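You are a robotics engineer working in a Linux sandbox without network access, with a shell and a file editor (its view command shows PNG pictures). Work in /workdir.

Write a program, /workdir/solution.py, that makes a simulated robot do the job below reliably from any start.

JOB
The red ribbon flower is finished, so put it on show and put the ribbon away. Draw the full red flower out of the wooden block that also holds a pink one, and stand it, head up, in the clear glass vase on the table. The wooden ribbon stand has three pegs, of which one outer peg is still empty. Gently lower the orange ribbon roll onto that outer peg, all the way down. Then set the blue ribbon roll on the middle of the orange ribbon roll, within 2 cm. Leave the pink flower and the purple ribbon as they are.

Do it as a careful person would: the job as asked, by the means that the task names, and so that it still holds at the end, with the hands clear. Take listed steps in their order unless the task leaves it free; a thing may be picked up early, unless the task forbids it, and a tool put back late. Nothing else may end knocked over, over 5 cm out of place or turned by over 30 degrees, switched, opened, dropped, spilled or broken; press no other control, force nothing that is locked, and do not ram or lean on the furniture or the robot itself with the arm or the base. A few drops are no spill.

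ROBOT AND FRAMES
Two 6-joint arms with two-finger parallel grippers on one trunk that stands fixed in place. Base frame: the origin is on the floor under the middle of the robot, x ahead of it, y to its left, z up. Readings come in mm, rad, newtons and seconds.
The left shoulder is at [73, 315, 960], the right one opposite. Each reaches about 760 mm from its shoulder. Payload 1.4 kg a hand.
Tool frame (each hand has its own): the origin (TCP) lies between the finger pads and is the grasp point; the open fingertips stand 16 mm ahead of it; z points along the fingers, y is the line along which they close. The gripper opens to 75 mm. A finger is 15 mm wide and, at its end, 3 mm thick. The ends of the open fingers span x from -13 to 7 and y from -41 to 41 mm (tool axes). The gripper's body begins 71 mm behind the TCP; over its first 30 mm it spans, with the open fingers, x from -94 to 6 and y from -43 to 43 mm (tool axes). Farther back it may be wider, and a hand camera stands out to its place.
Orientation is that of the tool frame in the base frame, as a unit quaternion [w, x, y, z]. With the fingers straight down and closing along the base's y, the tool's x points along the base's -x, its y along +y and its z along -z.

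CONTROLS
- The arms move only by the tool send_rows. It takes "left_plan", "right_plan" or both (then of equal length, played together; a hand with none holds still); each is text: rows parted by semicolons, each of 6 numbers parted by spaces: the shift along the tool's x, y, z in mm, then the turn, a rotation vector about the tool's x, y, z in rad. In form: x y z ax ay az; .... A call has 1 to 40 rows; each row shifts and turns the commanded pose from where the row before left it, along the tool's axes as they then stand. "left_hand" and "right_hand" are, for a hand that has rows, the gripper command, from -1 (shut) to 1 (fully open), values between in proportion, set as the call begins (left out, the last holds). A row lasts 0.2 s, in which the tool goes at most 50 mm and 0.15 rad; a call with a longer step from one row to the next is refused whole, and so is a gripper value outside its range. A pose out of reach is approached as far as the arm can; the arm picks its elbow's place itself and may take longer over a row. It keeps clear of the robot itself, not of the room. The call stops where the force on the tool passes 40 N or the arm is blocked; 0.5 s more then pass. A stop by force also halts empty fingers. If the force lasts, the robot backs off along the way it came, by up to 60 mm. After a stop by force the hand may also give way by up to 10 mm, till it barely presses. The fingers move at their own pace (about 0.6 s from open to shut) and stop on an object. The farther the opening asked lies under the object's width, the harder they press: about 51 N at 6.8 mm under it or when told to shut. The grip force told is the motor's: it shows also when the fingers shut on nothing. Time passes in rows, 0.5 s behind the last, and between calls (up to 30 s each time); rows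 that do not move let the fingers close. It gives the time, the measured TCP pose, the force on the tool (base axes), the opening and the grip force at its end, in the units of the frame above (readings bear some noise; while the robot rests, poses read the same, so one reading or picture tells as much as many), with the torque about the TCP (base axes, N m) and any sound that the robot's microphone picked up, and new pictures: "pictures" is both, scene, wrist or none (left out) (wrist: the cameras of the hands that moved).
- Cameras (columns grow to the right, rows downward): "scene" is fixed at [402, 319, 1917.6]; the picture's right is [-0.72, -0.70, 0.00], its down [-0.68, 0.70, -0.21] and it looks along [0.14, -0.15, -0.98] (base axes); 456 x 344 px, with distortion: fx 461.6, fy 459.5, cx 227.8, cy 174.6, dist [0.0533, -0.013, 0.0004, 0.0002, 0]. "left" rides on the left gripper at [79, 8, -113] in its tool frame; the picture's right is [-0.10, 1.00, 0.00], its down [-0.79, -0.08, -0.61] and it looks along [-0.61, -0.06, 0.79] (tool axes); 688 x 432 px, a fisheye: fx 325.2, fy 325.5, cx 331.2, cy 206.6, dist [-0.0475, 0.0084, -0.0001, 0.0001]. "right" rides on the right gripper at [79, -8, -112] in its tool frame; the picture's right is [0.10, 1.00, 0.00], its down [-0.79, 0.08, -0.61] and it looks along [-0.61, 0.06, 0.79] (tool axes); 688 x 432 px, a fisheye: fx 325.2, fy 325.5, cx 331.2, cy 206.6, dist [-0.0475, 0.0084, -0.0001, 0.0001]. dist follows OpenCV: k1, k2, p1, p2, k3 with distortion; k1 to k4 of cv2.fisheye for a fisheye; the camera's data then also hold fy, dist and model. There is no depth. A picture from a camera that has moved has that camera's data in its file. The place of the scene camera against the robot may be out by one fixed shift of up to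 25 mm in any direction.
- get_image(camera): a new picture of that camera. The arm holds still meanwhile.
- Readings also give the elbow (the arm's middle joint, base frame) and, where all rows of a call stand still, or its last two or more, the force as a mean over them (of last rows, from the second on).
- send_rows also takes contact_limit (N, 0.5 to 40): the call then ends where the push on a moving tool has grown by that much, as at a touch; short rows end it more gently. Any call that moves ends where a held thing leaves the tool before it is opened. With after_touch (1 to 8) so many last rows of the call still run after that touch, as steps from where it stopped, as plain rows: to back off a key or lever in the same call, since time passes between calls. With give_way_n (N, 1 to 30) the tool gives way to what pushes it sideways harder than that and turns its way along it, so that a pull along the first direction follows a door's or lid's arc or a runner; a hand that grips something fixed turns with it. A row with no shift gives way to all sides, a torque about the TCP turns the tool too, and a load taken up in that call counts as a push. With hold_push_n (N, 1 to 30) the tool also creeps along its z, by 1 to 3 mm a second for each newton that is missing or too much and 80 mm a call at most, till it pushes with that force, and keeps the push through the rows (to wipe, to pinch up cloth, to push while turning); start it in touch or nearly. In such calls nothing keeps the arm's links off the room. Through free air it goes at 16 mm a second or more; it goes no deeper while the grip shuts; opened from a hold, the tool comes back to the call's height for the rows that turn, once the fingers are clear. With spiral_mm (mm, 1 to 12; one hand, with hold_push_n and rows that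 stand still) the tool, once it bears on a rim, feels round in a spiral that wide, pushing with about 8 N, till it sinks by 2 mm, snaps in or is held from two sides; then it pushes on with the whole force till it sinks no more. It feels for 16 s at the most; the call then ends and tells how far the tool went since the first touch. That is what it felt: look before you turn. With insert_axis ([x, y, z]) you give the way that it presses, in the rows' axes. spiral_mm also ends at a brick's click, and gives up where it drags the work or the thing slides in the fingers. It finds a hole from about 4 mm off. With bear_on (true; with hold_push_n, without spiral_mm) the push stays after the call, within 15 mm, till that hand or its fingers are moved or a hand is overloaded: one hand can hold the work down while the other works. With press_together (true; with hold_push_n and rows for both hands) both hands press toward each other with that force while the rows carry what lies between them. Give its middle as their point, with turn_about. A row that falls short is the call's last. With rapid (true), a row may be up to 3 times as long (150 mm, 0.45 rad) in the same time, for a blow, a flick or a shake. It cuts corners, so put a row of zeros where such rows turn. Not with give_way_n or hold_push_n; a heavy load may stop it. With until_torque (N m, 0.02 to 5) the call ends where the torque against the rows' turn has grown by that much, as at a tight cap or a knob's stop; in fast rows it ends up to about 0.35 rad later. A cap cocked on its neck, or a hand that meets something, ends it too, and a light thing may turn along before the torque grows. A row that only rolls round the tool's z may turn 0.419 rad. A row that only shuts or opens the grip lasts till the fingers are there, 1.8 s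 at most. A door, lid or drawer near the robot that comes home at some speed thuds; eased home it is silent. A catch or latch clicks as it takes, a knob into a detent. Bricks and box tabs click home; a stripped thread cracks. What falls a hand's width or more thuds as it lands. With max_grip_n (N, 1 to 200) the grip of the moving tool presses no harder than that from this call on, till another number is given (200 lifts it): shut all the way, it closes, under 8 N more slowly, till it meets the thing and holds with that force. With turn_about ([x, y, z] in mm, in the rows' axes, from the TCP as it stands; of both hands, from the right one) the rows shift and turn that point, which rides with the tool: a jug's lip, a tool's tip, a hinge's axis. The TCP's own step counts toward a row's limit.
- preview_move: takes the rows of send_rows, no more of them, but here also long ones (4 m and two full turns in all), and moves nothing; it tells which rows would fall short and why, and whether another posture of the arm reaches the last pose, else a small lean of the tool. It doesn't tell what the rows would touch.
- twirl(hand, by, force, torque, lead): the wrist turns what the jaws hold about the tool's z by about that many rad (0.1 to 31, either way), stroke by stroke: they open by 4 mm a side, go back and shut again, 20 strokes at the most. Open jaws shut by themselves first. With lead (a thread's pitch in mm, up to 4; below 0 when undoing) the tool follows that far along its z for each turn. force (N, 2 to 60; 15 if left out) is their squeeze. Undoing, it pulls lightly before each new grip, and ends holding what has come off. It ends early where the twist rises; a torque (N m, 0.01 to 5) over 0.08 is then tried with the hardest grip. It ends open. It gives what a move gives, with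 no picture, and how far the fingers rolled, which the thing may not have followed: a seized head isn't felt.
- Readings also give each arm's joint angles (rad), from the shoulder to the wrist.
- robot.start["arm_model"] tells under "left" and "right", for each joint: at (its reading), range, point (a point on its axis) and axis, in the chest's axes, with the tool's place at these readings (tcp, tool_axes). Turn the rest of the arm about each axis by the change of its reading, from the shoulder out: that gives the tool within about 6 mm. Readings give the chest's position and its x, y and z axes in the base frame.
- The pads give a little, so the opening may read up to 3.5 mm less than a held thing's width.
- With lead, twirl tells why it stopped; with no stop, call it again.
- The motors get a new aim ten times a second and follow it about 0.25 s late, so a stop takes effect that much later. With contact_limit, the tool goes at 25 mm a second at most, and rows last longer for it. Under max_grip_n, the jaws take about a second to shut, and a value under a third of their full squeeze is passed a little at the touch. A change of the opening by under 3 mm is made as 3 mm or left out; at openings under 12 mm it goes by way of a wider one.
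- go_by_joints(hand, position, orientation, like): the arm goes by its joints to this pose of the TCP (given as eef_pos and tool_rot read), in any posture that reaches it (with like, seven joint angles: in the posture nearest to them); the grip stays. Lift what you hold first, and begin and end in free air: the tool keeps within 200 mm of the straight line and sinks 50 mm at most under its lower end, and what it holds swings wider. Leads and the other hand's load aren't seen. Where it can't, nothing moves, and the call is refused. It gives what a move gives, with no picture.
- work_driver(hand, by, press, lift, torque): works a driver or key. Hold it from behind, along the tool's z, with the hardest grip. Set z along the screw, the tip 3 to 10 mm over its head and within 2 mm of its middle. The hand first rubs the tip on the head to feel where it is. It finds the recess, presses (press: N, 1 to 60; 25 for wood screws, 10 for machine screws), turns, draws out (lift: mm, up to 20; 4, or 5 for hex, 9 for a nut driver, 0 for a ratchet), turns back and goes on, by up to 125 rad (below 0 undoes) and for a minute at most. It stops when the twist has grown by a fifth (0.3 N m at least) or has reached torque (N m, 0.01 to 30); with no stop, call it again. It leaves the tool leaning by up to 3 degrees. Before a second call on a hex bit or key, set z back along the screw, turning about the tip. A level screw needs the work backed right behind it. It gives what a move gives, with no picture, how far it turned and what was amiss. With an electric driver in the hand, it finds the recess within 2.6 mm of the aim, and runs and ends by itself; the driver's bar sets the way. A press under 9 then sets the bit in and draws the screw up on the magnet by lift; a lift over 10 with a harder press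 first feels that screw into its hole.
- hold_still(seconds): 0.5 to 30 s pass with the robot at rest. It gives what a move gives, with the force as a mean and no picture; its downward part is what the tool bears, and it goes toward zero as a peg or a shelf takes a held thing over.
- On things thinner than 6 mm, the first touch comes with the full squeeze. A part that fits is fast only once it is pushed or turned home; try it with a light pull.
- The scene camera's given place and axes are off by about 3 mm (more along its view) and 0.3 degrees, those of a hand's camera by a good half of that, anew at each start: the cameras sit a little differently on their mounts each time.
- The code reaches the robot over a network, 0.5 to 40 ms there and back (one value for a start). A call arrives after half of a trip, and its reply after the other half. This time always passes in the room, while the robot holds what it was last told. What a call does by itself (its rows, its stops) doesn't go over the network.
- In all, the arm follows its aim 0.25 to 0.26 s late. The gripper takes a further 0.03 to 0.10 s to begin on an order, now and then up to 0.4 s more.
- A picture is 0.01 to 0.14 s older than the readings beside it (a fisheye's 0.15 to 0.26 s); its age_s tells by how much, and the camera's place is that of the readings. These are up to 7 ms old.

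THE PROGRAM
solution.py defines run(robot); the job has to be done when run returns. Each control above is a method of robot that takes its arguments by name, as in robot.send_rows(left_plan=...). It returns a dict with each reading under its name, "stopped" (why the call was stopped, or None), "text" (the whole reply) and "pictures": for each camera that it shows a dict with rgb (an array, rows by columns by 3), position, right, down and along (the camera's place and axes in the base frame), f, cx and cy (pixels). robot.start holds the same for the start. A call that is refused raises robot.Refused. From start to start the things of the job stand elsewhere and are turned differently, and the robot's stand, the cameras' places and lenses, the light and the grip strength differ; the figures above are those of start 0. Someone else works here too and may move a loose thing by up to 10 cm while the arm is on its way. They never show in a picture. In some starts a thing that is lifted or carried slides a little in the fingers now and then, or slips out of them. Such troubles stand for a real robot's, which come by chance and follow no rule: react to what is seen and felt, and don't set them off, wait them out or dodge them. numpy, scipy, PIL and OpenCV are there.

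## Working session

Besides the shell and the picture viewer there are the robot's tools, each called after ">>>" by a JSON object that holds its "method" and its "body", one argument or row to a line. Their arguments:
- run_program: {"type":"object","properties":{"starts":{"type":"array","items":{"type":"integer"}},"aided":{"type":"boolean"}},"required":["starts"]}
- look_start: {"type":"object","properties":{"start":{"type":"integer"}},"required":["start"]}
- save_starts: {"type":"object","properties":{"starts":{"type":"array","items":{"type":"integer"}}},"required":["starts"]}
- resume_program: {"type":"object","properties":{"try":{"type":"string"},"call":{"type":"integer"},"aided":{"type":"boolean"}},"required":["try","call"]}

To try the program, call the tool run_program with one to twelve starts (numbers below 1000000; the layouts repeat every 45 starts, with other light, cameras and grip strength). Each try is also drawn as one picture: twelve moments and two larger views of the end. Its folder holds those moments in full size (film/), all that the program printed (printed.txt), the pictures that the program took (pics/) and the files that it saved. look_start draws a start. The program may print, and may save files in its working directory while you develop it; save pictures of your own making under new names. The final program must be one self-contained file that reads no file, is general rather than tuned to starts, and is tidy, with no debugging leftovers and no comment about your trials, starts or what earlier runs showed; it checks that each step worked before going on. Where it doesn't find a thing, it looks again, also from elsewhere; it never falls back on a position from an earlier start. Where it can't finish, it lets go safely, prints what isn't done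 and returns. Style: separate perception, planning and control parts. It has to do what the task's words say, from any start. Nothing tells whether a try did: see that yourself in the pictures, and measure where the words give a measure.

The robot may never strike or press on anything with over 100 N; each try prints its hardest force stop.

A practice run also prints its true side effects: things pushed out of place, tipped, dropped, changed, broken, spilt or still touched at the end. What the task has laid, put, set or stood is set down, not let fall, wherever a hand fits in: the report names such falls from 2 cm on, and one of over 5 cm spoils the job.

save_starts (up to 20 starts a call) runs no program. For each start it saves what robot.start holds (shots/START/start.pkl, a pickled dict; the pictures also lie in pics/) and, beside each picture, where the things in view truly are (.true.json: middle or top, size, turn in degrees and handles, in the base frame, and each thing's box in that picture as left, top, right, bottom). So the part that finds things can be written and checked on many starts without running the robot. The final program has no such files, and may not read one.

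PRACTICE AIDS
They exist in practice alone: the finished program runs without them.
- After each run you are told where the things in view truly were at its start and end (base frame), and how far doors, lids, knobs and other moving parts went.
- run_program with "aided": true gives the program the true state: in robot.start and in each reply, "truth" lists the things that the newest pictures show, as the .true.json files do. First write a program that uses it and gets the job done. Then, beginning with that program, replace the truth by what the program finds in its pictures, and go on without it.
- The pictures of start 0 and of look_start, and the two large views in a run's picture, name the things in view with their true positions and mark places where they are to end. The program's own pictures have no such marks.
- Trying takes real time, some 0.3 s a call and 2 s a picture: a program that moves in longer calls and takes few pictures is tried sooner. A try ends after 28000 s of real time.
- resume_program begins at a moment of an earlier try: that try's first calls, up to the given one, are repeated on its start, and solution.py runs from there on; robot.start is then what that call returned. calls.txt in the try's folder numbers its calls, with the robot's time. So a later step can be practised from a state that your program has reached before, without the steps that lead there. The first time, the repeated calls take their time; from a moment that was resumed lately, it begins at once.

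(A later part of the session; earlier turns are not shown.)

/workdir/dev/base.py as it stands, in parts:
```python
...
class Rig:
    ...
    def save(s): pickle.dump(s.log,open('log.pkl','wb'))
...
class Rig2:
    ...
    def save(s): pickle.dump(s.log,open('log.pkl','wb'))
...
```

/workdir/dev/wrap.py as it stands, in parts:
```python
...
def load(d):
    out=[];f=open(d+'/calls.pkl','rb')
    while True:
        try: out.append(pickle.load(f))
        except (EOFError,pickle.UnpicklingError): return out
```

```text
truly, at the start (base frame, mm): finished flower middle [621.0, 230.0, 868.0], turned -90.0 degrees; glass vase middle [622.0, 101.0, 825.0], turned -160.0 degrees; ribbon roll middle [478.0, -168.0, 772.0], turned -53.0 degrees; third ribbon stand peg top [630.0, -215.0, 776.0], turned -90.0 degrees; ribbon roll middle [540.0, -86.0, 772.0], turned 10.0 degrees; glued petal middle [439.0, 233.0, 954.0], its own corners [[446.0, 241.0, 949.0], [431.0, 243.0, 963.0], [429.0, 226.0, 962.0], [445.0, 224.0, 949.0]], 84% lying open; glued petal middle [455.0, 256.0, 954.0], its own corners [[465.0, 253.0, 949.0], [458.0, 268.0, 962.0], [443.0, 261.0, 962.0], [450.0, 246.0, 949.0]], 84% lying open; glued petal middle [446.0, 230.0, 965.0], its own corners [[450.0, 238.0, 958.0], [443.0, 238.0, 977.0], [443.0, 222.0, 977.0], [450.0, 222.0, 958.0]], 44% lying open; finished flower middle [471.0, 230.0, 868.0], turned -90.0 degrees; glued petal middle [451.0, 206.0, 954.0], its own corners [[448.0, 216.0, 948.0], [439.0, 204.0, 963.0], [453.0, 194.0, 963.0], [462.0, 208.0, 950.0]], 82% lying open; glued petal middle [466.0, 250.0, 966.0], its own corners [[474.0, 247.0, 959.0], [473.0, 253.0, 979.0], [457.0, 253.0, 978.0], [458.0, 246.0, 958.0]], 42% lying open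; glued petal middle [483.0, 253.0, 955.0], its own corners [[486.0, 242.0, 951.0], [495.0, 255.0, 965.0], [482.0, 265.0, 964.0], [473.0, 252.0, 950.0]], 78% lying open; glued petal middle [465.0, 211.0, 966.0], its own corners [[457.0, 214.0, 958.0], [456.0, 208.0, 978.0], [472.0, 207.0, 979.0], [474.0, 213.0, 959.0]], 38% lying open; glued petal middle [476.0, 204.0, 955.0], its own corners [[466.0, 207.0, 950.0], [471.0, 192.0, 964.0], [487.0, 198.0, 965.0], [482.0, 213.0, 951.0]], 81% lying open; ribbon end middle [497.0, -153.0, 773.0], its own corners [[500.0, -185.0, 760.0], [471.0, -134.0, 760.0], [471.0, -134.0, 785.0], [500.0, -185.0, 785.0]], 16% lying open; glued petal middle [486.0, 230.0, 967.0], its own corners [[483.0, 222.0, 959.0], [489.0, 222.0, 979.0], [488.0, 238.0, 979.0], [483.0, 238.0, 959.0]], 37% lying open
truly, at the end (base frame, mm): finished flower middle [638.0, 104.0, 858.0], turned -28.0 degrees; glass vase middle [622.0, 100.0, 825.0], turned -161.0 degrees; ribbon roll middle [631.0, -214.0, 788.0], turned -63.0 degrees; third ribbon stand peg top [631.0, -215.0, 776.0], turned -90.0 degrees; ribbon roll middle [632.0, -215.0, 813.0], turned 11.0 degrees; glued petal middle [454.0, 256.0, 954.0], its own corners [[465.0, 253.0, 949.0], [458.0, 268.0, 962.0], [443.0, 261.0, 962.0], [450.0, 246.0, 949.0]], 86% lying open; glued petal middle [439.0, 233.0, 954.0], its own corners [[446.0, 241.0, 949.0], [431.0, 243.0, 963.0], [428.0, 226.0, 962.0], [445.0, 224.0, 949.0]], 85% lying open; glued petal middle [466.0, 250.0, 966.0], its own corners [[474.0, 247.0, 959.0], [473.0, 253.0, 979.0], [457.0, 253.0, 978.0], [458.0, 246.0, 958.0]], 41% lying open; glued petal middle [446.0, 230.0, 965.0], its own corners [[450.0, 238.0, 958.0],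 [443.0, 238.0, 977.0], [443.0, 222.0, 977.0], [450.0, 222.0, 958.0]], 44% lying open; glued petal middle [483.0, 253.0, 955.0], its own corners [[486.0, 242.0, 951.0], [495.0, 255.0, 965.0], [481.0, 265.0, 964.0], [473.0, 252.0, 950.0]], 78% lying open; glued petal middle [451.0, 206.0, 954.0], its own corners [[448.0, 216.0, 948.0], [439.0, 204.0, 963.0], [453.0, 194.0, 963.0], [462.0, 208.0, 950.0]], 83% lying open; glued petal middle [486.0, 230.0, 967.0], its own corners [[483.0, 222.0, 959.0], [489.0, 222.0, 979.0], [488.0, 238.0, 979.0], [483.0, 238.0, 959.0]], 37% lying open; glued petal middle [465.0, 211.0, 966.0], its own corners [[457.0, 214.0, 958.0], [456.0, 208.0, 978.0], [472.0, 207.0, 979.0], [474.0, 213.0, 959.0]], 39% lying open; finished flower middle [470.0, 230.0, 868.0], turned -90.0 degrees; glued petal middle [494.0, 226.0, 956.0], its own corners [[487.0, 219.0, 950.0], [502.0, 217.0, 965.0], [504.0, 233.0, 966.0], [490.0, 235.0, 950.0]], 80% lying open; glued petal middle [476.0, 204.0, 955.0], its own corners [[466.0, 207.0, 950.0], [471.0, 192.0, 964.0], [486.0, 198.0, 965.0], [482.0, 213.0, 951.0]], 81% lying open

start 9044: the program ran to its end; ended at 369 s after 211 calls; force stops 0; side effects: vase tipped; vase was pushed out of place; picture: runs/039_start9044/film.png
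truly, at the start (base frame, mm): finished flower middle [521.0, 330.0, 868.0], turned -90.0 degrees; glass vase middle [374.0, 117.0, 825.0], turned 108.0 degrees; ribbon roll middle [369.0, -228.0, 772.0], turned -132.0 degrees; third ribbon stand peg top [530.0, -115.0, 776.0], turned -90.0 degrees; ribbon roll middle [375.0, -1.0, 772.0], turned -146.0 degrees; ribbon end middle [388.0, -244.0, 773.0], its own corners [[357.0, -253.0, 760.0], [401.0, -215.0, 760.0], [401.0, -215.0, 785.0], [357.0, -253.0, 785.0]], 14% lying open; glued petal middle [355.0, 356.0, 954.0], its own corners [[365.0, 353.0, 949.0], [358.0, 368.0, 962.0], [343.0, 361.0, 962.0], [350.0, 346.0, 949.0]], 84% lying open; glued petal middle [383.0, 353.0, 955.0], its own corners [[386.0, 342.0, 951.0], [395.0, 355.0, 965.0], [382.0, 365.0, 964.0], [373.0, 352.0, 950.0]], 78% lying open; glued petal middle [366.0, 350.0, 966.0], its own corners [[374.0, 347.0, 959.0], [373.0, 353.0, 979.0], [357.0, 353.0, 978.0], [358.0, 346.0, 958.0]], 42% lying open; finished flower middle [371.0, 330.0, 868.0], turned -90.0 degrees; glued petal middle [339.0, 333.0, 954.0], its own corners [[346.0, 341.0, 949.0], [331.0, 343.0, 963.0], [329.0, 326.0, 962.0], [345.0, 324.0, 949.0]], 84% lying open; glued petal middle [346.0, 330.0, 965.0], its own corners [[350.0, 338.0, 958.0], [343.0, 338.0, 977.0], [343.0, 322.0, 977.0], [350.0, 322.0, 958.0]], 44% lying open; glued petal middle [386.0, 330.0, 967.0], its own corners [[383.0, 322.0, 959.0], [389.0, 322.0, 979.0], [388.0, 338.0, 979.0], [383.0, 338.0, 959.0]], 37% lying open; glued petal middle [395.0, 326.0, 956.0], its own corners [[387.0, 319.0, 950.0], [402.0, 317.0, 965.0], [404.0, 333.0, 966.0], [390.0, 335.0, 950.0]], 80% lying open; glued petal middle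 [351.0, 306.0, 954.0], its own corners [[348.0, 316.0, 948.0], [339.0, 304.0, 963.0], [353.0, 294.0, 963.0], [362.0, 308.0, 950.0]], 82% lying open; glued petal middle [365.0, 311.0, 966.0], its own corners [[357.0, 314.0, 958.0], [356.0, 308.0, 978.0], [372.0, 307.0, 979.0], [374.0, 313.0, 959.0]], 38% lying open
truly, at the end (base frame, mm): finished flower middle [499.0, 375.0, 868.0], turned -31.0 degrees; glass vase middle [455.0, 62.0, 794.0], turned 5.0 degrees; ribbon roll middle [543.0, -107.0, 788.0], turned -64.0 degrees; third ribbon stand peg top [543.0, -109.0, 776.0], turned -87.0 degrees; ribbon roll middle [544.0, -108.0, 813.0], turned -143.0 degrees; glued petal middle [332.0, 358.0, 953.0], its own corners [[343.0, 355.0, 949.0], [334.0, 369.0, 962.0], [320.0, 361.0, 961.0], [328.0, 348.0, 948.0]], 83% lying open; glued petal middle [343.0, 352.0, 966.0], its own corners [[352.0, 349.0, 959.0], [350.0, 355.0, 979.0], [333.0, 354.0, 977.0], [335.0, 348.0, 957.0]], 36% lying open; glued petal middle [317.0, 334.0, 952.0], its own corners [[325.0, 342.0, 947.0], [309.0, 343.0, 961.0], [307.0, 326.0, 960.0], [324.0, 326.0, 947.0]], 86% lying open; glued petal middle [325.0, 331.0, 964.0], its own corners [[328.0, 340.0, 956.0], [320.0, 339.0, 976.0], [321.0, 322.0, 975.0], [329.0, 323.0, 956.0]], 48% lying open; glued petal middle [361.0, 356.0, 956.0], its own corners [[364.0, 346.0, 951.0], [372.0, 358.0, 966.0], [358.0, 367.0, 965.0], [351.0, 355.0, 950.0]], 77% lying open; glued petal middle [364.0, 333.0, 967.0], its own corners [[362.0, 325.0, 959.0], [367.0, 325.0, 979.0], [365.0, 341.0, 980.0], [361.0, 342.0, 959.0]], 37% lying open; glued petal middle [344.0, 313.0, 965.0], its own corners [[337.0, 316.0, 957.0], [335.0, 310.0, 976.0], [351.0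, 309.0, 978.0], [353.0, 316.0, 958.0]], 41% lying open; glued petal middle [331.0, 308.0, 952.0], its own corners [[328.0, 318.0, 947.0], [319.0, 304.0, 960.0], [333.0, 296.0, 961.0], [342.0, 310.0, 948.0]], 80% lying open; glued petal middle [373.0, 330.0, 956.0], its own corners [[367.0, 322.0, 950.0], [381.0, 321.0, 966.0], [382.0, 337.0, 967.0], [368.0, 339.0, 951.0]], 74% lying open; glued petal middle [356.0, 307.0, 955.0], its own corners [[346.0, 310.0, 949.0], [351.0, 295.0, 963.0], [366.0, 302.0, 964.0], [362.0, 316.0, 950.0]], 79% lying open; finished flower middle [353.0, 335.0, 868.0], turned -87.0 degrees
Trouble: the red flower's stem is not where it was
Trouble: neither arm reaches both the flower and the vase
Trouble: cannot find: vase
Trouble: cannot find: vase
Not done: the red flower is not in the vase.
```

View /workdir/runs/039_start9044/film.png

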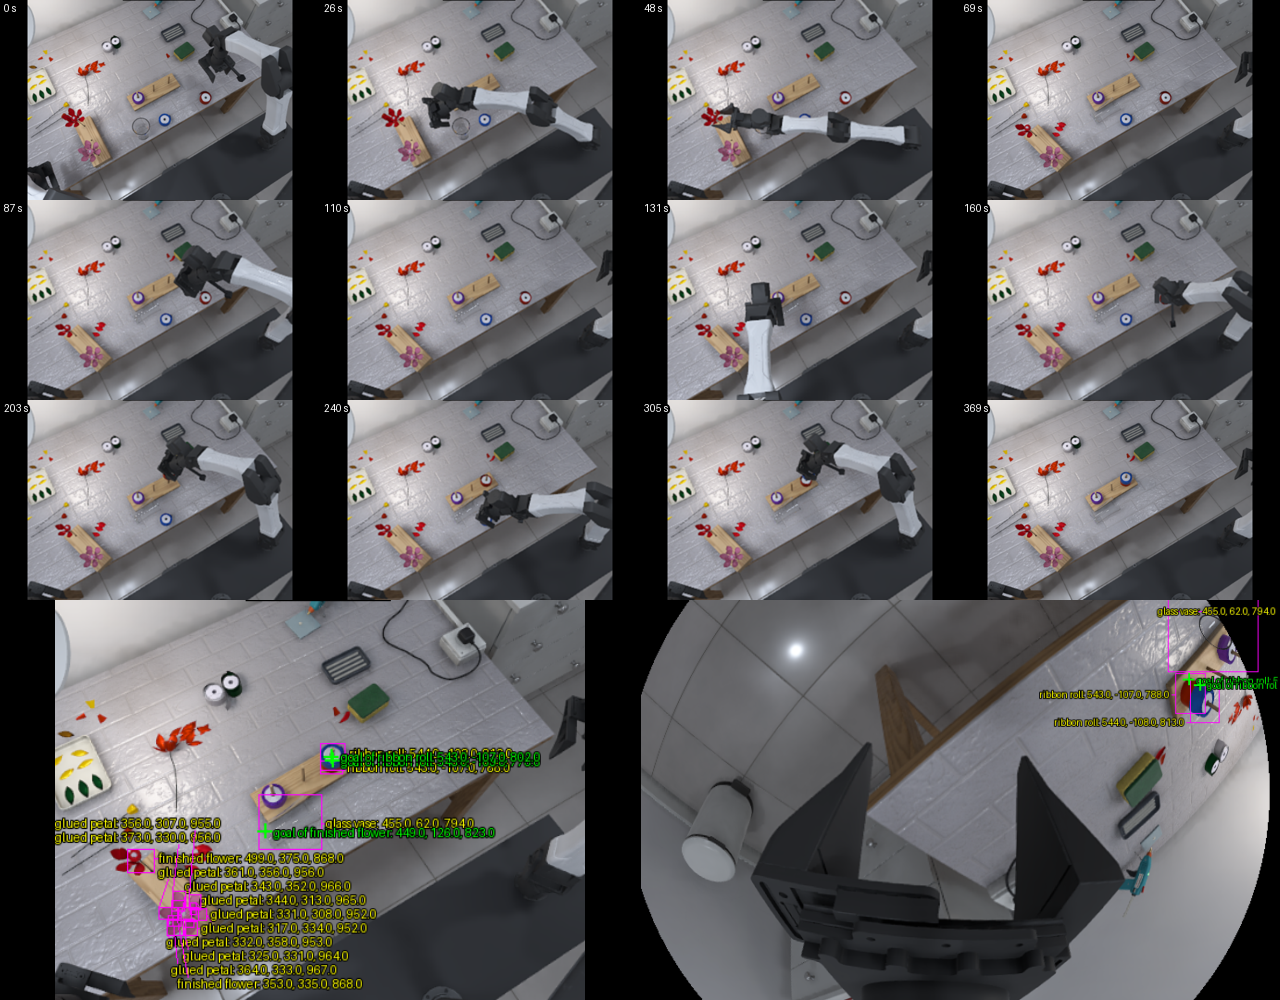

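```bash
cd /workdir && ls runs/039_start9044 runs/039_start9044/film && ls runs/039_start9044/pics | grep png | tr '\n' ' ' && head -c 9000 runs/039_start9044/calls.txt; cat runs/039_start9044/printed.txt
```

```text
runs/039_start9044:
calls.txt
film
film.png
pics
printed.txt
solution.py

runs/039_start9044/film:
00_0s.png
01_26s.png
02_48s.png
03_69s.png
04_87s.png
05_110s.png
06_131s.png
07_160s.png
08_203s.png
09_240s.png
10_305s.png
11_369s.png
000_left.png 000_right.png 000_scene.png 011_scene.png 014_right.png 019_right.png 021_right.png 032_right.png 042_right.png 045_right.png 051_scene.png 052_scene.png 054_right.png 057_scene.png 058_scene.png 060_right.png 063_right.png 068_left.png 071_left.png 074_scene.png 075_scene.png 077_right.png 080_right.png 084_left.png 086_left.png 089_scene.png 091_right.png 095_right.png 097_right.png 102_right.png 105_right.png 110_right.png 112_right.png 115_right.png 117_right.png 120_right.png 122_right.png 124_right.png 127_right.png 129_right.png 131_right.png 133_right.png 135_right.png 137_right.png 140_right.png 142_right.png 144_right.png 146_right.png 149_right.png 152_scene.png 154_right.png 157_right.png 160_right.png 164_right.png 169_right.png 175_right.png 177_right.png 179_right.png 182_right.png 184_right.png 186_right.png 188_right.png 190_right.png 193_right.png 195_right.png 197_right.png 199_right.png 202_right.png 204_right.png 206_right.png 208_right.png 210_right.png 213_right.png 215_right.png 217_right.png 219_right.png 222_right.png 224_right.png 226_right.png 228_right.png 230_right.png 232_right.png 234_right.png 237_right.png 239_right.png 241_right.png 244_right.png 1 1.9 s send_rows
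2 3.3 s send_rows
3 5.6 s send_rows
4 8.0 s send_rows
5 9.9 s send_rows
6 11.2 s send_rows
7 13.6 s send_rows
8 15.9 s send_rows
9 15.9 s get_image
10 25.5 s send_rows
11 25.5 s get_image
12 27.8 s send_rows
13 31.6 s send_rows
14 32.6 s send_rows
15 32.6 s get_image
16 34.4 s send_rows
17 34.5 s get_image
18 35.9 s send_rows
19 36.8 s send_rows
20 37.7 s send_rows
21 38.7 s send_rows
22 39.6 s send_rows
23 40.5 s send_rows
24 41.5 s send_rows
25 42.4 s send_rows
26 42.4 s get_image
27 43.5 s send_rows
28 44.6 s send_rows
29 45.8 s send_rows
30 46.9 s send_rows
31 48.0 s send_rows
32 49.2 s send_rows
33 50.8 s send_rows
34 52.6 s send_rows
35 52.6 s get_image
36 55.0 s send_rows
37 55.0 s get_image
38 56.6 s send_rows
39 58.5 s send_rows
40 66.3 s send_rows
41 67.2 s send_rows
42 67.3 s get_image
43 69.0 s get_image
44 73.2 s send_rows
45 73.3 s get_image
46 77.5 s send_rows
47 77.6 s get_image
48 79.5 s get_image
49 83.7 s send_rows
50 83.7 s get_image
51 87.2 s send_rows
52 87.3 s get_image
53 92.9 s send_rows
54 98.3 s send_rows
55 98.3 s get_image
56 103.9 s send_rows
57 104.0 s get_image
58 110.1 s send_rows
59 110.1 s get_image
60 112.0 s get_image
61 116.1 s send_rows
62 116.1 s get_image
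63 119.7 s send_rows
64 119.7 s get_image
65 125.4 s send_rows
66 130.7 s send_rows
67 130.8 s get_image
68 136.6 s send_rows
69 136.6 s get_image
70 142.6 s send_rows
71 142.6 s get_image
72 149.3 s send_rows
73 149.3 s get_image
74 151.9 s send_rows
75 153.9 s send_rows
76 153.9 s get_image
77 157.0 s send_rows
78 157.0 s get_image
79 159.0 s send_rows
80 160.0 s send_rows
81 160.9 s send_rows
82 160.9 s get_image
83 162.2 s send_rows
84 163.1 s send_rows
85 163.2 s get_image
86 164.4 s send_rows
87 167.4 s send_rows
88 169.5 s send_rows
89 169.5 s get_image
90 173.8 s send_rows
91 173.8 s get_image
92 180.1 s send_rows
93 180.1 s get_image
94 184.9 s send_rows
95 184.9 s get_image
96 189.6 s send_rows
97 189.6 s get_image
98 194.1 s send_rows
99 194.2 s get_image
100 198.6 s send_rows
101 198.6 s get_image
102 203.0 s send_rows
103 203.0 s get_image
104 204.6 s send_rows
105 204.6 s get_image
106 206.2 s send_rows
107 206.2 s get_image
108 208.2 s send_rows
109 208.3 s get_image
110 210.3 s send_rows
111 210.3 s get_image
112 212.2 s send_rows
113 212.3 s get_image
114 214.2 s send_rows
115 214.2 s get_image
116 216.2 s send_rows
117 216.2 s get_image
118 218.1 s send_rows
119 218.1 s get_image
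120 219.4 s send_rows
121 219.4 s get_image
122 221.4 s send_rows
123 223.1 s send_rows
124 223.1 s get_image
125 228.2 s send_rows
126 228.2 s get_image
127 235.0 s send_rows
128 235.0 s get_image
129 237.3 s send_rows
130 239.0 s send_rows
131 239.0 s get_image
132 240.4 s send_rows
133 240.4 s get_image
134 243.1 s send_rows
135 244.2 s send_rows
136 245.1 s send_rows
137 245.1 s get_image
138 246.4 s send_rows
139 247.3 s send_rows
140 248.2 s send_rows
141 249.2 s send_rows
142 249.2 s get_image
143 250.4 s send_rows
144 251.4 s send_rows
145 254.5 s send_rows
146 256.6 s send_rows
147 256.7 s get_image
148 260.1 s send_rows
149 260.1 s get_image
150 266.1 s send_rows
151 266.1 s get_image
152 270.8 s send_rows
153 270.8 s get_image
154 275.4 s send_rows
155 275.4 s get_image
156 279.9 s send_rows
157 279.9 s get_image
158 281.5 s send_rows
159 281.5 s get_image
160 283.1 s send_rows
161 283.1 s get_image
162 286.3 s send_rows
163 286.3 s get_image
164 291.8 s send_rows
165 291.8 s get_image
166 296.0 s send_rows
167 296.0 s get_image
168 300.8 s send_rows
169 300.8 s get_image
170 305.2 s send_rows
171 305.2 s get_image
172 309.7 s send_rows
173 309.8 s get_image
174 314.1 s send_rows
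175 314.1 s get_image
176 318.5 s send_rows
177 318.5 s get_image
178 320.1 s send_rows
179 320.1 s get_image
180 321.7 s send_rows
181 321.7 s get_image
182 324.9 s send_rows
183 324.9 s get_image
184 330.4 s send_rows
185 330.4 s get_image
186 334.6 s send_rows
187 334.6 s get_image
188 339.4 s send_rows
189 339.4 s get_image
190 343.8 s send_rows
191 343.8 s get_image
192 348.4 s send_rows
193 348.4 s get_image
194 350.0 s send_rows
195 350.0 s get_image
196 351.6 s send_rows
197 351.6 s get_image
198 353.6 s send_rows
199 353.6 s get_image
200 355.5 s send_rows
201 355.6 s get_image
202 357.6 s send_rows
203 357.6 s get_image
204 359.2 s send_rows
205 359.2 s get_image
206 360.5 s send_rows
207 360.6 s get_image
208 362.6 s send_rows
209 364.3 s send_rows
210 364.3 s get_image
211 369.2 s send_rows
Trouble: the red flower's stem is not where it was
Trouble: neither arm reaches both the flower and the vase
Trouble: cannot find: vase
Trouble: cannot find: vase
Not done: the red flower is not in the vase.
```

```bash
cd /workdir && cat src/40_job.py
```

```text
# ----------------------------------------------------------------------------
# The job: what is known of the table, and the ways across it
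# ----------------------------------------------------------------------------

PARKED = {side: Pose(np.array([230.0, 480.0 * sign, 1020.0]), tool_axes(sign * np.pi / 4, 0))
          for side, sign in (("left", 1), ("right", -1))}
CLEAR_OF_TABLE = 990.0
LOOKOUTS = [("right", (480, -300)), ("right", (480, -50)), ("left", (480, 130)), ("left", (500, 380))]


class Table:
    """Both arms and the places of the things."""

    def __init__(self, robot):
        self.robot = robot
        self.hands = {side: Hand(robot, side) for side in SHOULDERS}
        self.things, self.taken_at, self.in_place = {}, {}, set()
        self.scene_shift = None

    @property
    def arms(self):
        return {side: hand.arm for side, hand in self.hands.items()}

    def clear_view(self):
        """Park the arms before anything is known of the table: straight up, with the fingers drawn in."""
        for hand in self.hands.values():
            hand.grip(15)
            hand.nudge(UP * max(CLEAR_OF_TABLE - hand.aim.at[2], 0), step=TRAVEL)
            hand.follow(sweep(hand.arm, hand.aim, PARKED[hand.side], TRAVEL))
            hand.grip(FULL_OPENING)

    def travel(self, hand, goal, without=()):
        for _ in range(3):
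            path = route(hand.arm, hand.aim, goal, obstacles(self.things, without), TRAVEL, hand.opening, hand.load)
            if hand.follow(path):
                return
            if hand.reply["stopped"]:
                raise Trouble(f"the {hand.side} arm was stopped on its way: {hand.reply['stopped']}")
            if np.linalg.norm(hand.pose.at - goal.at) < 20:
                return
        raise Trouble(f"the {hand.side} arm does not get there")

    def park(self, but=None):
        for side, hand in self.hands.items():
            if hand is not but and np.linalg.norm(hand.aim.at - PARKED[side].at) > 30:
                self.travel(hand, PARKED[side])

    def look_at(self, hand, target, distance, dips, azimuth):
        self.travel(hand, plan_look(hand.arm, target, distance, dips, azimuth, obstacles(self.things), hand.load))
        return hand.look()

    def scene(self):
        """The scene camera's view, with the arms out of its way."""
        self.park()
        view = View(self.robot.get_image(camera="scene")["pictures"]["scene"])
        if self.scene_shift is not None:
            view.origin = view.origin + self.scene_shift
        return view

    def look_from(self, side, spot, names):
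        """Those of the named things that a hand's camera shows round this spot."""
        hand, target = self.hands[side], at_height(spot, TABLE_Z)
        self.park(but=hand)
        seen = survey(self.look_at(hand, target, 380, (65, 55, 45), bearing(hand.arm, target)))
        return {name: seen[name] for name in names & set(seen) if level_distance(position(seen[name]), target) < 240}

    def look_round(self, *needed):
        """Find these things afresh: with the scene camera, else with the hands' cameras from above."""
        missing, held = set(needed), {hand.holding for hand in self.hands.values()}
        for lookout in [None, None] + LOOKOUTS:
            found = survey(self.scene()) if lookout is None else self.look_from(*lookout, missing)
            self.things.update({name: found[name] for name in set(found) - self.in_place - held})
            missing -= set(found)
            if not missing:
                return
        raise Trouble("cannot find: " + ", ".join(sorted(missing)))

    def measured(self, name, pose):
        """Note a pose that a hand's camera showed; the first one tells how far the scene camera is out."""
        by = at_height(pose.at - self.things[name].at, 0)
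        if self.scene_shift is None and np.linalg.norm(by) < 40:
            self.scene_shift = by
            self.things.update({other: shifted(place, by) for other, place in self.things.items()})
        self.things[name] = on_table(pose)

    def take(self, hand, name, load, grip):
        hand.holding, hand.load = name, load
        self.taken_at[name] = grip
        del self.things[name]

    def holder(self, name):
        return next((hand for hand in self.hands.values() if hand.holding == name), None)


# ----------------------------------------------------------------------------
# The job: the flower
# ----------------------------------------------------------------------------

def locate_stem(table, hand):
    """Two points of the red flower's stem, found over the block's hole."""
    things = table.things
    target = (things["red"] + things["block"].at) / 2 + UP * BLOCK_HEIGHT
    view = table.look_at(hand, target, 290, (17, 22, 28, 35), plan_stem_grip(hand.arm, things).azimuth)
    block = fit_near(view, things["block"], block_outline, 22)
    if block.support < 0.5:
        raise Trouble("the block is not where it was")
    block = hand.level(view, block, 0.008, things["block"].axes[:, 0])
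    to_hole = block.axes[:, 0] * HOLE_PITCH * np.sign(block.axes[:, 0] @ (things["red"] - things["pink"]))
    hole = block.at + to_hole
    stem = find_stem(view, hole + UP * (BLOCK_HEIGHT + 5), hole + UP * STEM_LENGTH, 13)
    if stem is None:
        raise Trouble("the red flower's stem is not seen")
    table.measured("block", block)
    things.update(red=at_height(stem[1], TABLE_Z), pink=at_height(block.at - to_hole, TABLE_Z))
    return stem


def holds_flower(hand):
    """Whether the fingers feel the stem and the camera sees it hanging from them."""
    ends = (hand.pose.at + hand.pose.axes @ [down, 0, STEM_AHEAD] for down in (15, 70))
    return hand.width > 0.3 and find_stem(hand.look(), *ends, 8) is not None


def draw_flower(table, hand):
    """Take the stem so that it comes upright in its hole, and draw it out."""
    low, high = locate_stem(table, hand)
    plan = plan_stem_grip(hand.arm, table.things)

    def approach(share):
        in_hole = low - (high - low) * 20 / (high - low)[2]
        point = at_height(in_hole, TABLE_Z + FOOT_HEIGHT + STEM_GRIP)
        return station(point, plan.azimuth, plan.tilt, STEM_AHEAD + STEM_APPROACH * share, 0, plan.swerve * share)

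    hand.grip(STEM_OPENING)
    table.travel(hand, approach(1))
    try:
        hand.settle(approach(1), 4)
        for share, tolerance in ((0.45, 2.5), (0.15, 1.5), (0, 1.2), (-0.14, 1.5), (-0.26, 1.5)):
            stem = find_stem(hand.look(), low, high, 22 + 50 * max(share, 0))
            if stem is None:
                raise Trouble("the red flower's stem is not where it was")
            low, high = stem
            hand.settle(approach(share), tolerance)
            if share <= 0:
                hand.grip(0)
                if holds_flower(hand):
                    break
                hand.grip(STEM_OPENING)
        else:
            raise Trouble("the fingers do not meet the stem")
        hand.nudge(UP * (STEM_DRAW + 10), step=SLOW)
        if not holds_flower(hand):
            raise Trouble("the fingers lost the stem")
    except Trouble:
        hand.grip(STEM_OPENING)
        hand.nudge(approach(1).at - approach(0).at)
        raise
    table.take(hand, "red", flower_load(), approach(0))


def locate_rim(table, hand, tilt):
    """The middle of the vase's rim, seen from above."""
    for attempt in range(3):
        if attempt:
            table.look_round("vase")
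        guess = table.things["vase"]
        azimuth = plan_vase_entry(hand.arm, tilt, table.things).azimuth
        view = table.look_at(hand, guess + UP * VASE_HEIGHT, 240, (45, 40, 35, 30, 27, 24), azimuth)
        found = find_vase(view, guess, 130)
        vase = fit_near(view, Pose(guess if found is None else found, np.eye(3)), rim_outline, 8)
        if vase.support > 0.5:
            vase = hand.level(view, vase, 0.025)
            rim = vase.at + vase.axes[:, 2] * VASE_HEIGHT
            table.things["vase"] = at_height(rim, TABLE_Z)
            return rim
    raise Trouble("the vase is not seen")


def stand_flower(table, hand):
    """Lower the flower, leaning away from the hand, till it stands on the vase's floor."""
    def entry(up):
        return station(rim, azimuth, tilt, -VASE_AHEAD - 0.1 * up, up)

    tilt, rim = np.arccos(-table.taken_at["red"].axes[2, 2]) - VASE_LEAN, None
    for _ in range(4):
        last_rim, rim = rim, locate_rim(table, hand, tilt)
        azimuth = plan_vase_entry(hand.arm, tilt, table.things).azimuth
        table.travel(hand, entry(VASE_HOVER))
        hand.settle(entry(VASE_HOVER), 5)
        if not holds_flower(hand):
            raise Trouble("the flower has slipped out of the fingers")
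        if any(hand.nudge(entry(24).at - hand.pose.at, step=SLOW, contact_limit=9) for _ in range(2)):
            seen = find_glass(hand.look(), rim)
            if seen is not None or (last_rim is not None and level_distance(last_rim, rim) < 8):
                rim = rim if seen is None else seen
                break
        hand.nudge(entry(VASE_HOVER + 20).at - hand.pose.at)
    else:
        raise Trouble("the stem does not go into the vase")
    hand.settle(entry(14), 3, step=SLOW)
    for _ in range(3):
        if hand.pose.at[2] > rim[2] + 4:
            hand.nudge(0.8 * (entry(2).at - hand.pose.at), step=2)
    hand.release(20)
    hand.nudge(UP * (max(hand.lag, 0) + 12), step=8)
    hand.nudge(UP * 5 - hand.pose.axes[:, 2] * 70)
    table.things["red"] = table.things["vase"] + heading(azimuth) * LEANING_HEAD[0]


def flower_is_in_vase(table):
    """The scene camera tells whether the head is by the vase, and a hand's camera whether it is above the rim."""
    things = table.things
    head = find_head_over_vase(table.scene(), things["vase"])
    if head is None:
        return False
    things["red"] = head
    hand = min(table.hands.values(), key=lambda hand: level_distance(hand.arm.shoulder, head))
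    view = table.look_at(hand, head + UP * LEANING_HEAD[1], 300, (10, 18, 26), bearing(hand.arm, head))
    return find_head_over_vase(view, things["vase"]) is not None


def show_flower(table):
    """Bring the red flower from the block to the vase, or go on from where the last try ended."""
    hand = table.holder("red")
    if hand is None:
        if "red" in table.taken_at and flower_is_in_vase(table):
            return
        table.look_round("red", "pink", "block", "vase")
        hand = table.hands[plan_flower(table.arms, table.things)]
        table.park(but=hand)
        draw_flower(table, hand)
    stand_flower(table, hand)
    if find_head_over_vase(hand.look(), table.things["vase"]) is None:
        raise Trouble("the flower is not seen standing in the vase")


# ----------------------------------------------------------------------------
# The job: the rolls
# ----------------------------------------------------------------------------

ROLL_FORCE = 20
ALL_ROUND = np.radians(np.arange(0, 360, 40))
# Where the hole is aimed, try by try, in mm ahead and to the left of the peg.  The camera judges distance least
# well, and the arm creeps outward as it comes down, so the first tries fall a little short.
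PEG_SEARCH = [(-0.9, 0), (-3, 0), (0.3, 0), (-4.6, 0), (-1.8, 0), (2.2, 0), (-2, 1.7), (-2, -1.7), (0, 1.7), (0, -1.7)]


def rolls_under(name):
    return 1 if name == "blue" else 0


def resting_place(name):
    """Of the roll's underside, in the stand's frame."""
    return np.array([-PEG_PITCH, 0, STAND_HEIGHT + rolls_under(name) * ROLLS["orange"].height])


def see_stand(table, hand, view, name, spread, facing=None):
    """The stand's pose in this view, or None."""
    stand = fit_near(view, table.things["stand"], lambda eye: stand_outline(eye, rolls_under(name)), spread)
    if stand.support < 0.35 or (spread and not purple_is_in_place(view, stand)):
        return None
    stand = hand.level(view, stand, 0.008, facing)
    table.measured("stand", stand)
    return stand


def locate_stand(table, hand, name, tilt):
    """Look at the stand from near where the hand will be; returns that view."""
    for attempt in range(3):
        if attempt:
            table.look_round("stand")
        azimuth = plan_threading(hand.arm, tilt, name, table.things).azimuth
        view = table.look_at(hand, peg_foot(table.things["stand"], -0.6) + UP * 25, 270, (38, 32, 26), azimuth)
        if see_stand(table, hand, view, name, 20, table.things["stand"].axes[:, 0]):
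            return view
    raise Trouble("the ribbon stand is not seen")


def see_roll(table, hand, view, name, guess=None):
    """The pose of the roll, which lies flat on the table or, after a slip, on the stand."""
    fits = [] if guess is None else [fit_roll(view, name, guess, (0,))]
    if not fits or fits[0].support < 0.55:
        at = find_roll(view, name, near=table.things[name], span=160)
        fits += [] if at is None else [fit_roll(view, name, Pose(at, np.eye(3)), ALL_ROUND)]
    roll = max(fits, key=lambda fit: fit.support, default=None)
    if roll is None or roll.support < 0.4:
        raise Trouble(f"the {name} roll is not seen lying flat where it was")
    if roll.at[2] < TABLE_Z + STAND_HEIGHT / 2:
        roll = hand.level(view, roll, 0.02)
    table.things[name] = roll.at
    return roll


def pick_roll(table, hand, name, tilt):
    """Take the roll by its sides and lift it; returns its pose in the tool's frame."""
    def approach(back, up):
        return station(roll.at + UP * ROLL_GRIP, azimuth, tilt, ROLL_AHEAD + back, up)

    azimuth = plan_roll_grip(hand.arm, tilt, name, table.things).azimuth
    hand.grip(FULL_OPENING)
    roll = see_roll(table, hand, table.look_at(hand, table.things[name] + UP * 12, 220, (42, 35, 28), azimuth), name)
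    barred = []
    for _ in range(4):
        planned_for = roll.at
        azimuth = plan_roll_grip(hand.arm, tilt, name, table.things, roll, barred).azimuth
        table.travel(hand, approach(12, 50))
        for back, up, tolerance in ((4, 28, 3), (0, 11, 2), (0, 0, 1.3)):
            roll = see_roll(table, hand, hand.look(), name, roll)
            if level_distance(roll.at, planned_for) > 20:
                break
            hand.settle(approach(back, up), tolerance, step=8)
            if np.linalg.norm(hand.pose.at - approach(back, up).at) > 12:
                barred.append(azimuth)
                break
        else:
            break
    else:
        raise Trouble(f"the fingers do not get round the {name} roll")
    hand.grip(0, ROLL_FORCE)
    grip, held = hand.pose, relative(roll, hand.pose)
    if holds_roll(hand, name):
        hand.nudge(UP * 55, step=8)
    if not holds_roll(hand, name):
        hand.grip(FULL_OPENING)
        raise Trouble(f"the fingers do not hold the {name} roll")
    table.take(hand, name, roll_load(tilt), grip)
    return see_held_roll(hand, hand.look(), name, Pose(held.at * [1, 0, 1], held.axes))


def holds_roll(hand, name):
    return abs(hand.width - 2 * ROLLS[name].radius) < 7


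def see_held_roll(hand, view, name, held, on_peg=False):
    """The roll's pose in the tool's frame.  On the peg it cannot have gone far, even if it shows badly."""
    if not holds_roll(hand, name):
        raise Trouble(f"the {name} roll has slipped out of the fingers")
    roll = fit_held_roll(view, name, carried(held, hand.pose), hand.pose.axes[:, 1])
    if roll.support > 0.42:
        return relative(roll, hand.pose)
    if on_peg:
        return held
    raise Trouble(f"the {name} roll is not seen well in the fingers")


class Threading:
    """Brings a held roll down its peg, steered by pictures that show both."""

    def __init__(self, table, hand, name, held):
        self.table, self.hand, self.name, self.held = table, hand, name, held
        self.stand = table.things["stand"]

    def measure(self, spread=0):
        """Look; False if the stand is not seen."""
        view = self.hand.look()
        stand = see_stand(self.table, self.hand, view, self.name, spread)
        self.held = see_held_roll(self.hand, view, self.name, self.held, self.height < PEG_TOP - 15)
        self.stand = stand or self.stand
        return stand is not None

    @property
    def height(self):
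        """Of the roll's underside over the table."""
        return relative(carried(self.held, self.hand.pose), self.stand).at[2]

    def errors(self, offset=(0, 0)):
        """The level shift and the turn that bring the roll's hole in line with the peg."""
        roll, left = carried(self.held, self.hand.pose), self.hand.pose.axes[:, 1]
        on_axis = peg_foot(self.stand) + self.stand.axes[:, 2] * (self.height - STAND_HEIGHT)
        shift = on_axis - roll.at + offset[0] * np.cross(left, UP) + offset[1] * left
        return at_height(shift, 0), np.cross(roll.axes[:, 2], self.stand.axes[:, 2])

    def come_over_peg(self, tilt):
        for _ in range(3):
            azimuth = plan_threading(self.hand.arm, tilt, self.name, self.table.things).azimuth
            axes = tool_axes(azimuth, tilt)
            axes = turn(np.cross(axes @ self.held.axes[:, 2], UP)) @ axes
            top = at_height(peg_foot(self.table.things["stand"]), TABLE_Z + PEG_TOP + HOVER)
            self.table.travel(self.hand, Pose(top - axes @ self.held.at, axes))
            if self.measure(12):
                return
            locate_stand(self.table, self.hand, self.name, tilt)
        raise Trouble("the peg is not seen under the roll")

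    def line_up(self, offset):
        """Bring the roll to just over the peg's top, with its hole in line."""
        for attempt in range(8):
            gap, (shift, by) = self.height - PEG_TOP, self.errors(offset)
            askew = np.linalg.norm(by) > 0.025
            if np.linalg.norm(shift) < 0.55 + 0.1 * attempt and 2 < gap < 10 and not (askew and attempt < 3):
                return
            self.hand.hop(0.9 * shift + UP * (6 - gap), by * 0.8 * askew)
            self.measure()

    def slide_down(self, offset):
        """Lower the roll along the peg till it rests; False if it is held up on the way, as the tool's lag tells."""
        free_lag = self.hand.lag
        for _ in range(30):
            before, (shift, by), pressed = self.height, self.errors(offset), self.hand.lag - free_lag
            left = before - resting_place(self.name)[2]
            if left < 0.8 or (left < 4 and pressed > 4):
                return True
            if pressed > (3.5 if -1.5 < before - PEG_TOP < 2 else 9):
                break
            if before < PEG_TOP - 3:
                shift *= ramp(np.linalg.norm(shift), 0.7, 3)
            down = min(left - 3, 6 if before > PEG_TOP - 4 else 12) if left > 6 else min(left + 0.5, 3)
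            self.hand.nudge(0.5 * shift - UP * down, by * 0.5 * (np.linalg.norm(by) > 0.035), 3)
            self.measure()
            if before - self.height > 0.75 * down:
                free_lag = max(free_lag, self.hand.lag)
        return False

    def lift_off(self):
        self.hand.nudge(UP * (PEG_TOP + HOVER + 6 - self.height + max(self.hand.lag, 0)), step=8)

    def run(self, tilt):
        self.come_over_peg(tilt)
        try:
            for offset in PEG_SEARCH:
                self.line_up(offset)
                if self.slide_down(offset):
                    return
                self.lift_off()
                self.measure(8)
        except Trouble:
            self.lift_off()
            raise
        raise Trouble(f"the {self.name} roll does not go down the peg")


def rests_on_peg(view, name, stand):
    expected = carried(Pose(resting_place(name), np.eye(3)), stand)
    seen = fit_roll(view, name, expected, ALL_ROUND)
    return seen.support > 0.35 and np.linalg.norm(seen.at - expected.at) < 7


def put_roll_away(table, name):
    """Bring a roll down the free outer peg, unless it is there already."""
    table.look_round(name, *{"stand"} - set(table.things))
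    side, tilt = plan_roll(table.arms, name, table.things)
    hand = table.hands[side]
    table.park(but=hand)
    view = locate_stand(table, hand, name, tilt)
    if level_distance(table.things[name], peg_foot(table.things["stand"])) > 25:
        threading = Threading(table, hand, name, pick_roll(table, hand, name, tilt))
        threading.run(tilt)
        hand.release(FULL_OPENING)
        hand.nudge(UP * 25 - hand.pose.axes[:, 2] * 45)
        view = hand.look()
        see_stand(table, hand, view, name, 0)
    if not rests_on_peg(view, name, table.things["stand"]):
        raise Trouble(f"the {name} roll is not seen resting on the peg")


# ----------------------------------------------------------------------------
# The job: its steps, and what happens when one goes wrong
# ----------------------------------------------------------------------------

TRIES = 4


def set_down(table, hand):
    """Put a roll back where it was taken from, or lay the flower on a free spot."""
    if hand.width > 0.3:
        spot = plan_lay_down(hand.arm, table.things) if hand.holding == "red" else table.taken_at[hand.holding]
        table.travel(hand, Pose(spot.at + UP * 50, spot.axes))
        hand.touch_down(spot.at[2])
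        hand.release(FULL_OPENING)
        hand.nudge(UP * 60)
    else:
        hand.release(FULL_OPENING)


def free_hands(table, keep=None):
    for hand in table.hands.values():
        if hand.holding and (hand.holding != keep or hand.width <= 0.3):
            set_down(table, hand)


def succeeds(table, step, keep=None):
    """Try a step afresh till it works.  Between the tries, only the thing to keep stays in the hand."""
    for _ in range(TRIES):
        try:
            free_hands(table, keep)
            step(table)
            return True
        except Trouble as trouble:
            print("Trouble:", trouble)
            for hand in table.hands.values():
                if not hand.holding:
                    hand.forget_offsets()
    return False


def run(robot):
    table = Table(robot)
    succeeds(table, Table.clear_view)
    if succeeds(table, show_flower, keep="red"):
        table.in_place |= {"red", "vase"}
    else:
        print("Not done: the red flower is not in the vase.")
    if not succeeds(table, partial(put_roll_away, name="orange")):
        print("Not done: the orange and the blue roll are not on the peg.")
    elif not succeeds(table, partial(put_roll_away, name="blue")):
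        print("Not done: the blue roll is not on the orange one.")
    succeeds(table, Table.park)
```

```bash
cd /workdir && python - <<'E'
from PIL import Image, ImageDraw
import json
d='runs/039_start9044/'
fs=['pics/014_right.png','pics/019_right.png','pics/021_right.png','pics/032_right.png','pics/042_right.png','pics/045_right.png']
W=Image.new('RGB',(688*2,432*3))
for i,f in enumerate(fs):
    im=Image.open(d+f).convert('RGB'); ImageDraw.Draw(im).text((5,5),f,fill='yellow'); W.paste(im,(688*(i%2),432*(i//2)))
    j=json.load(open(d+f.replace('.png','.json'))); print(f,[round(x,1) for x in j['position']],[round(x,2) for x in j['along']])
W.save('view/a.png')
fs=['pics/011_scene.png','film/01_26s.png','film/02_48s.png','pics/051_scene.png']
W=Image.new('RGB',(700*2,530*2))
for i,f in enumerate(fs):
    im=Image.open(d+f).convert('RGB'); print(im.size); im=im.resize((700,528),Image.LANCZOS); ImageDraw.Draw(im).text((5,5),f,fill='yellow'); W.paste(im,(700*(i%2),530*(i//2)))
W.save('view/b.png')
E
```

```text
pics/014_right.png [439.1, 63.9, 901.0] [0.11, 0.99, 0.05]
pics/019_right.png [416.8, 177.5, 822.3] [0.37, 0.62, 0.69]
pics/021_right.png [439.2, 212.1, 817.4] [0.38, 0.62, 0.69]
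pics/032_right.png [451.2, 228.4, 815.4] [0.38, 0.63, 0.68]
pics/042_right.png [472.2, 258.6, 850.1] [0.27, 0.5, 0.82]
pics/045_right.png [473.0, 259.5, 854.4] [0.26, 0.49, 0.83]
(456, 344)
(640, 400)
(640, 400)
(456, 344)
```

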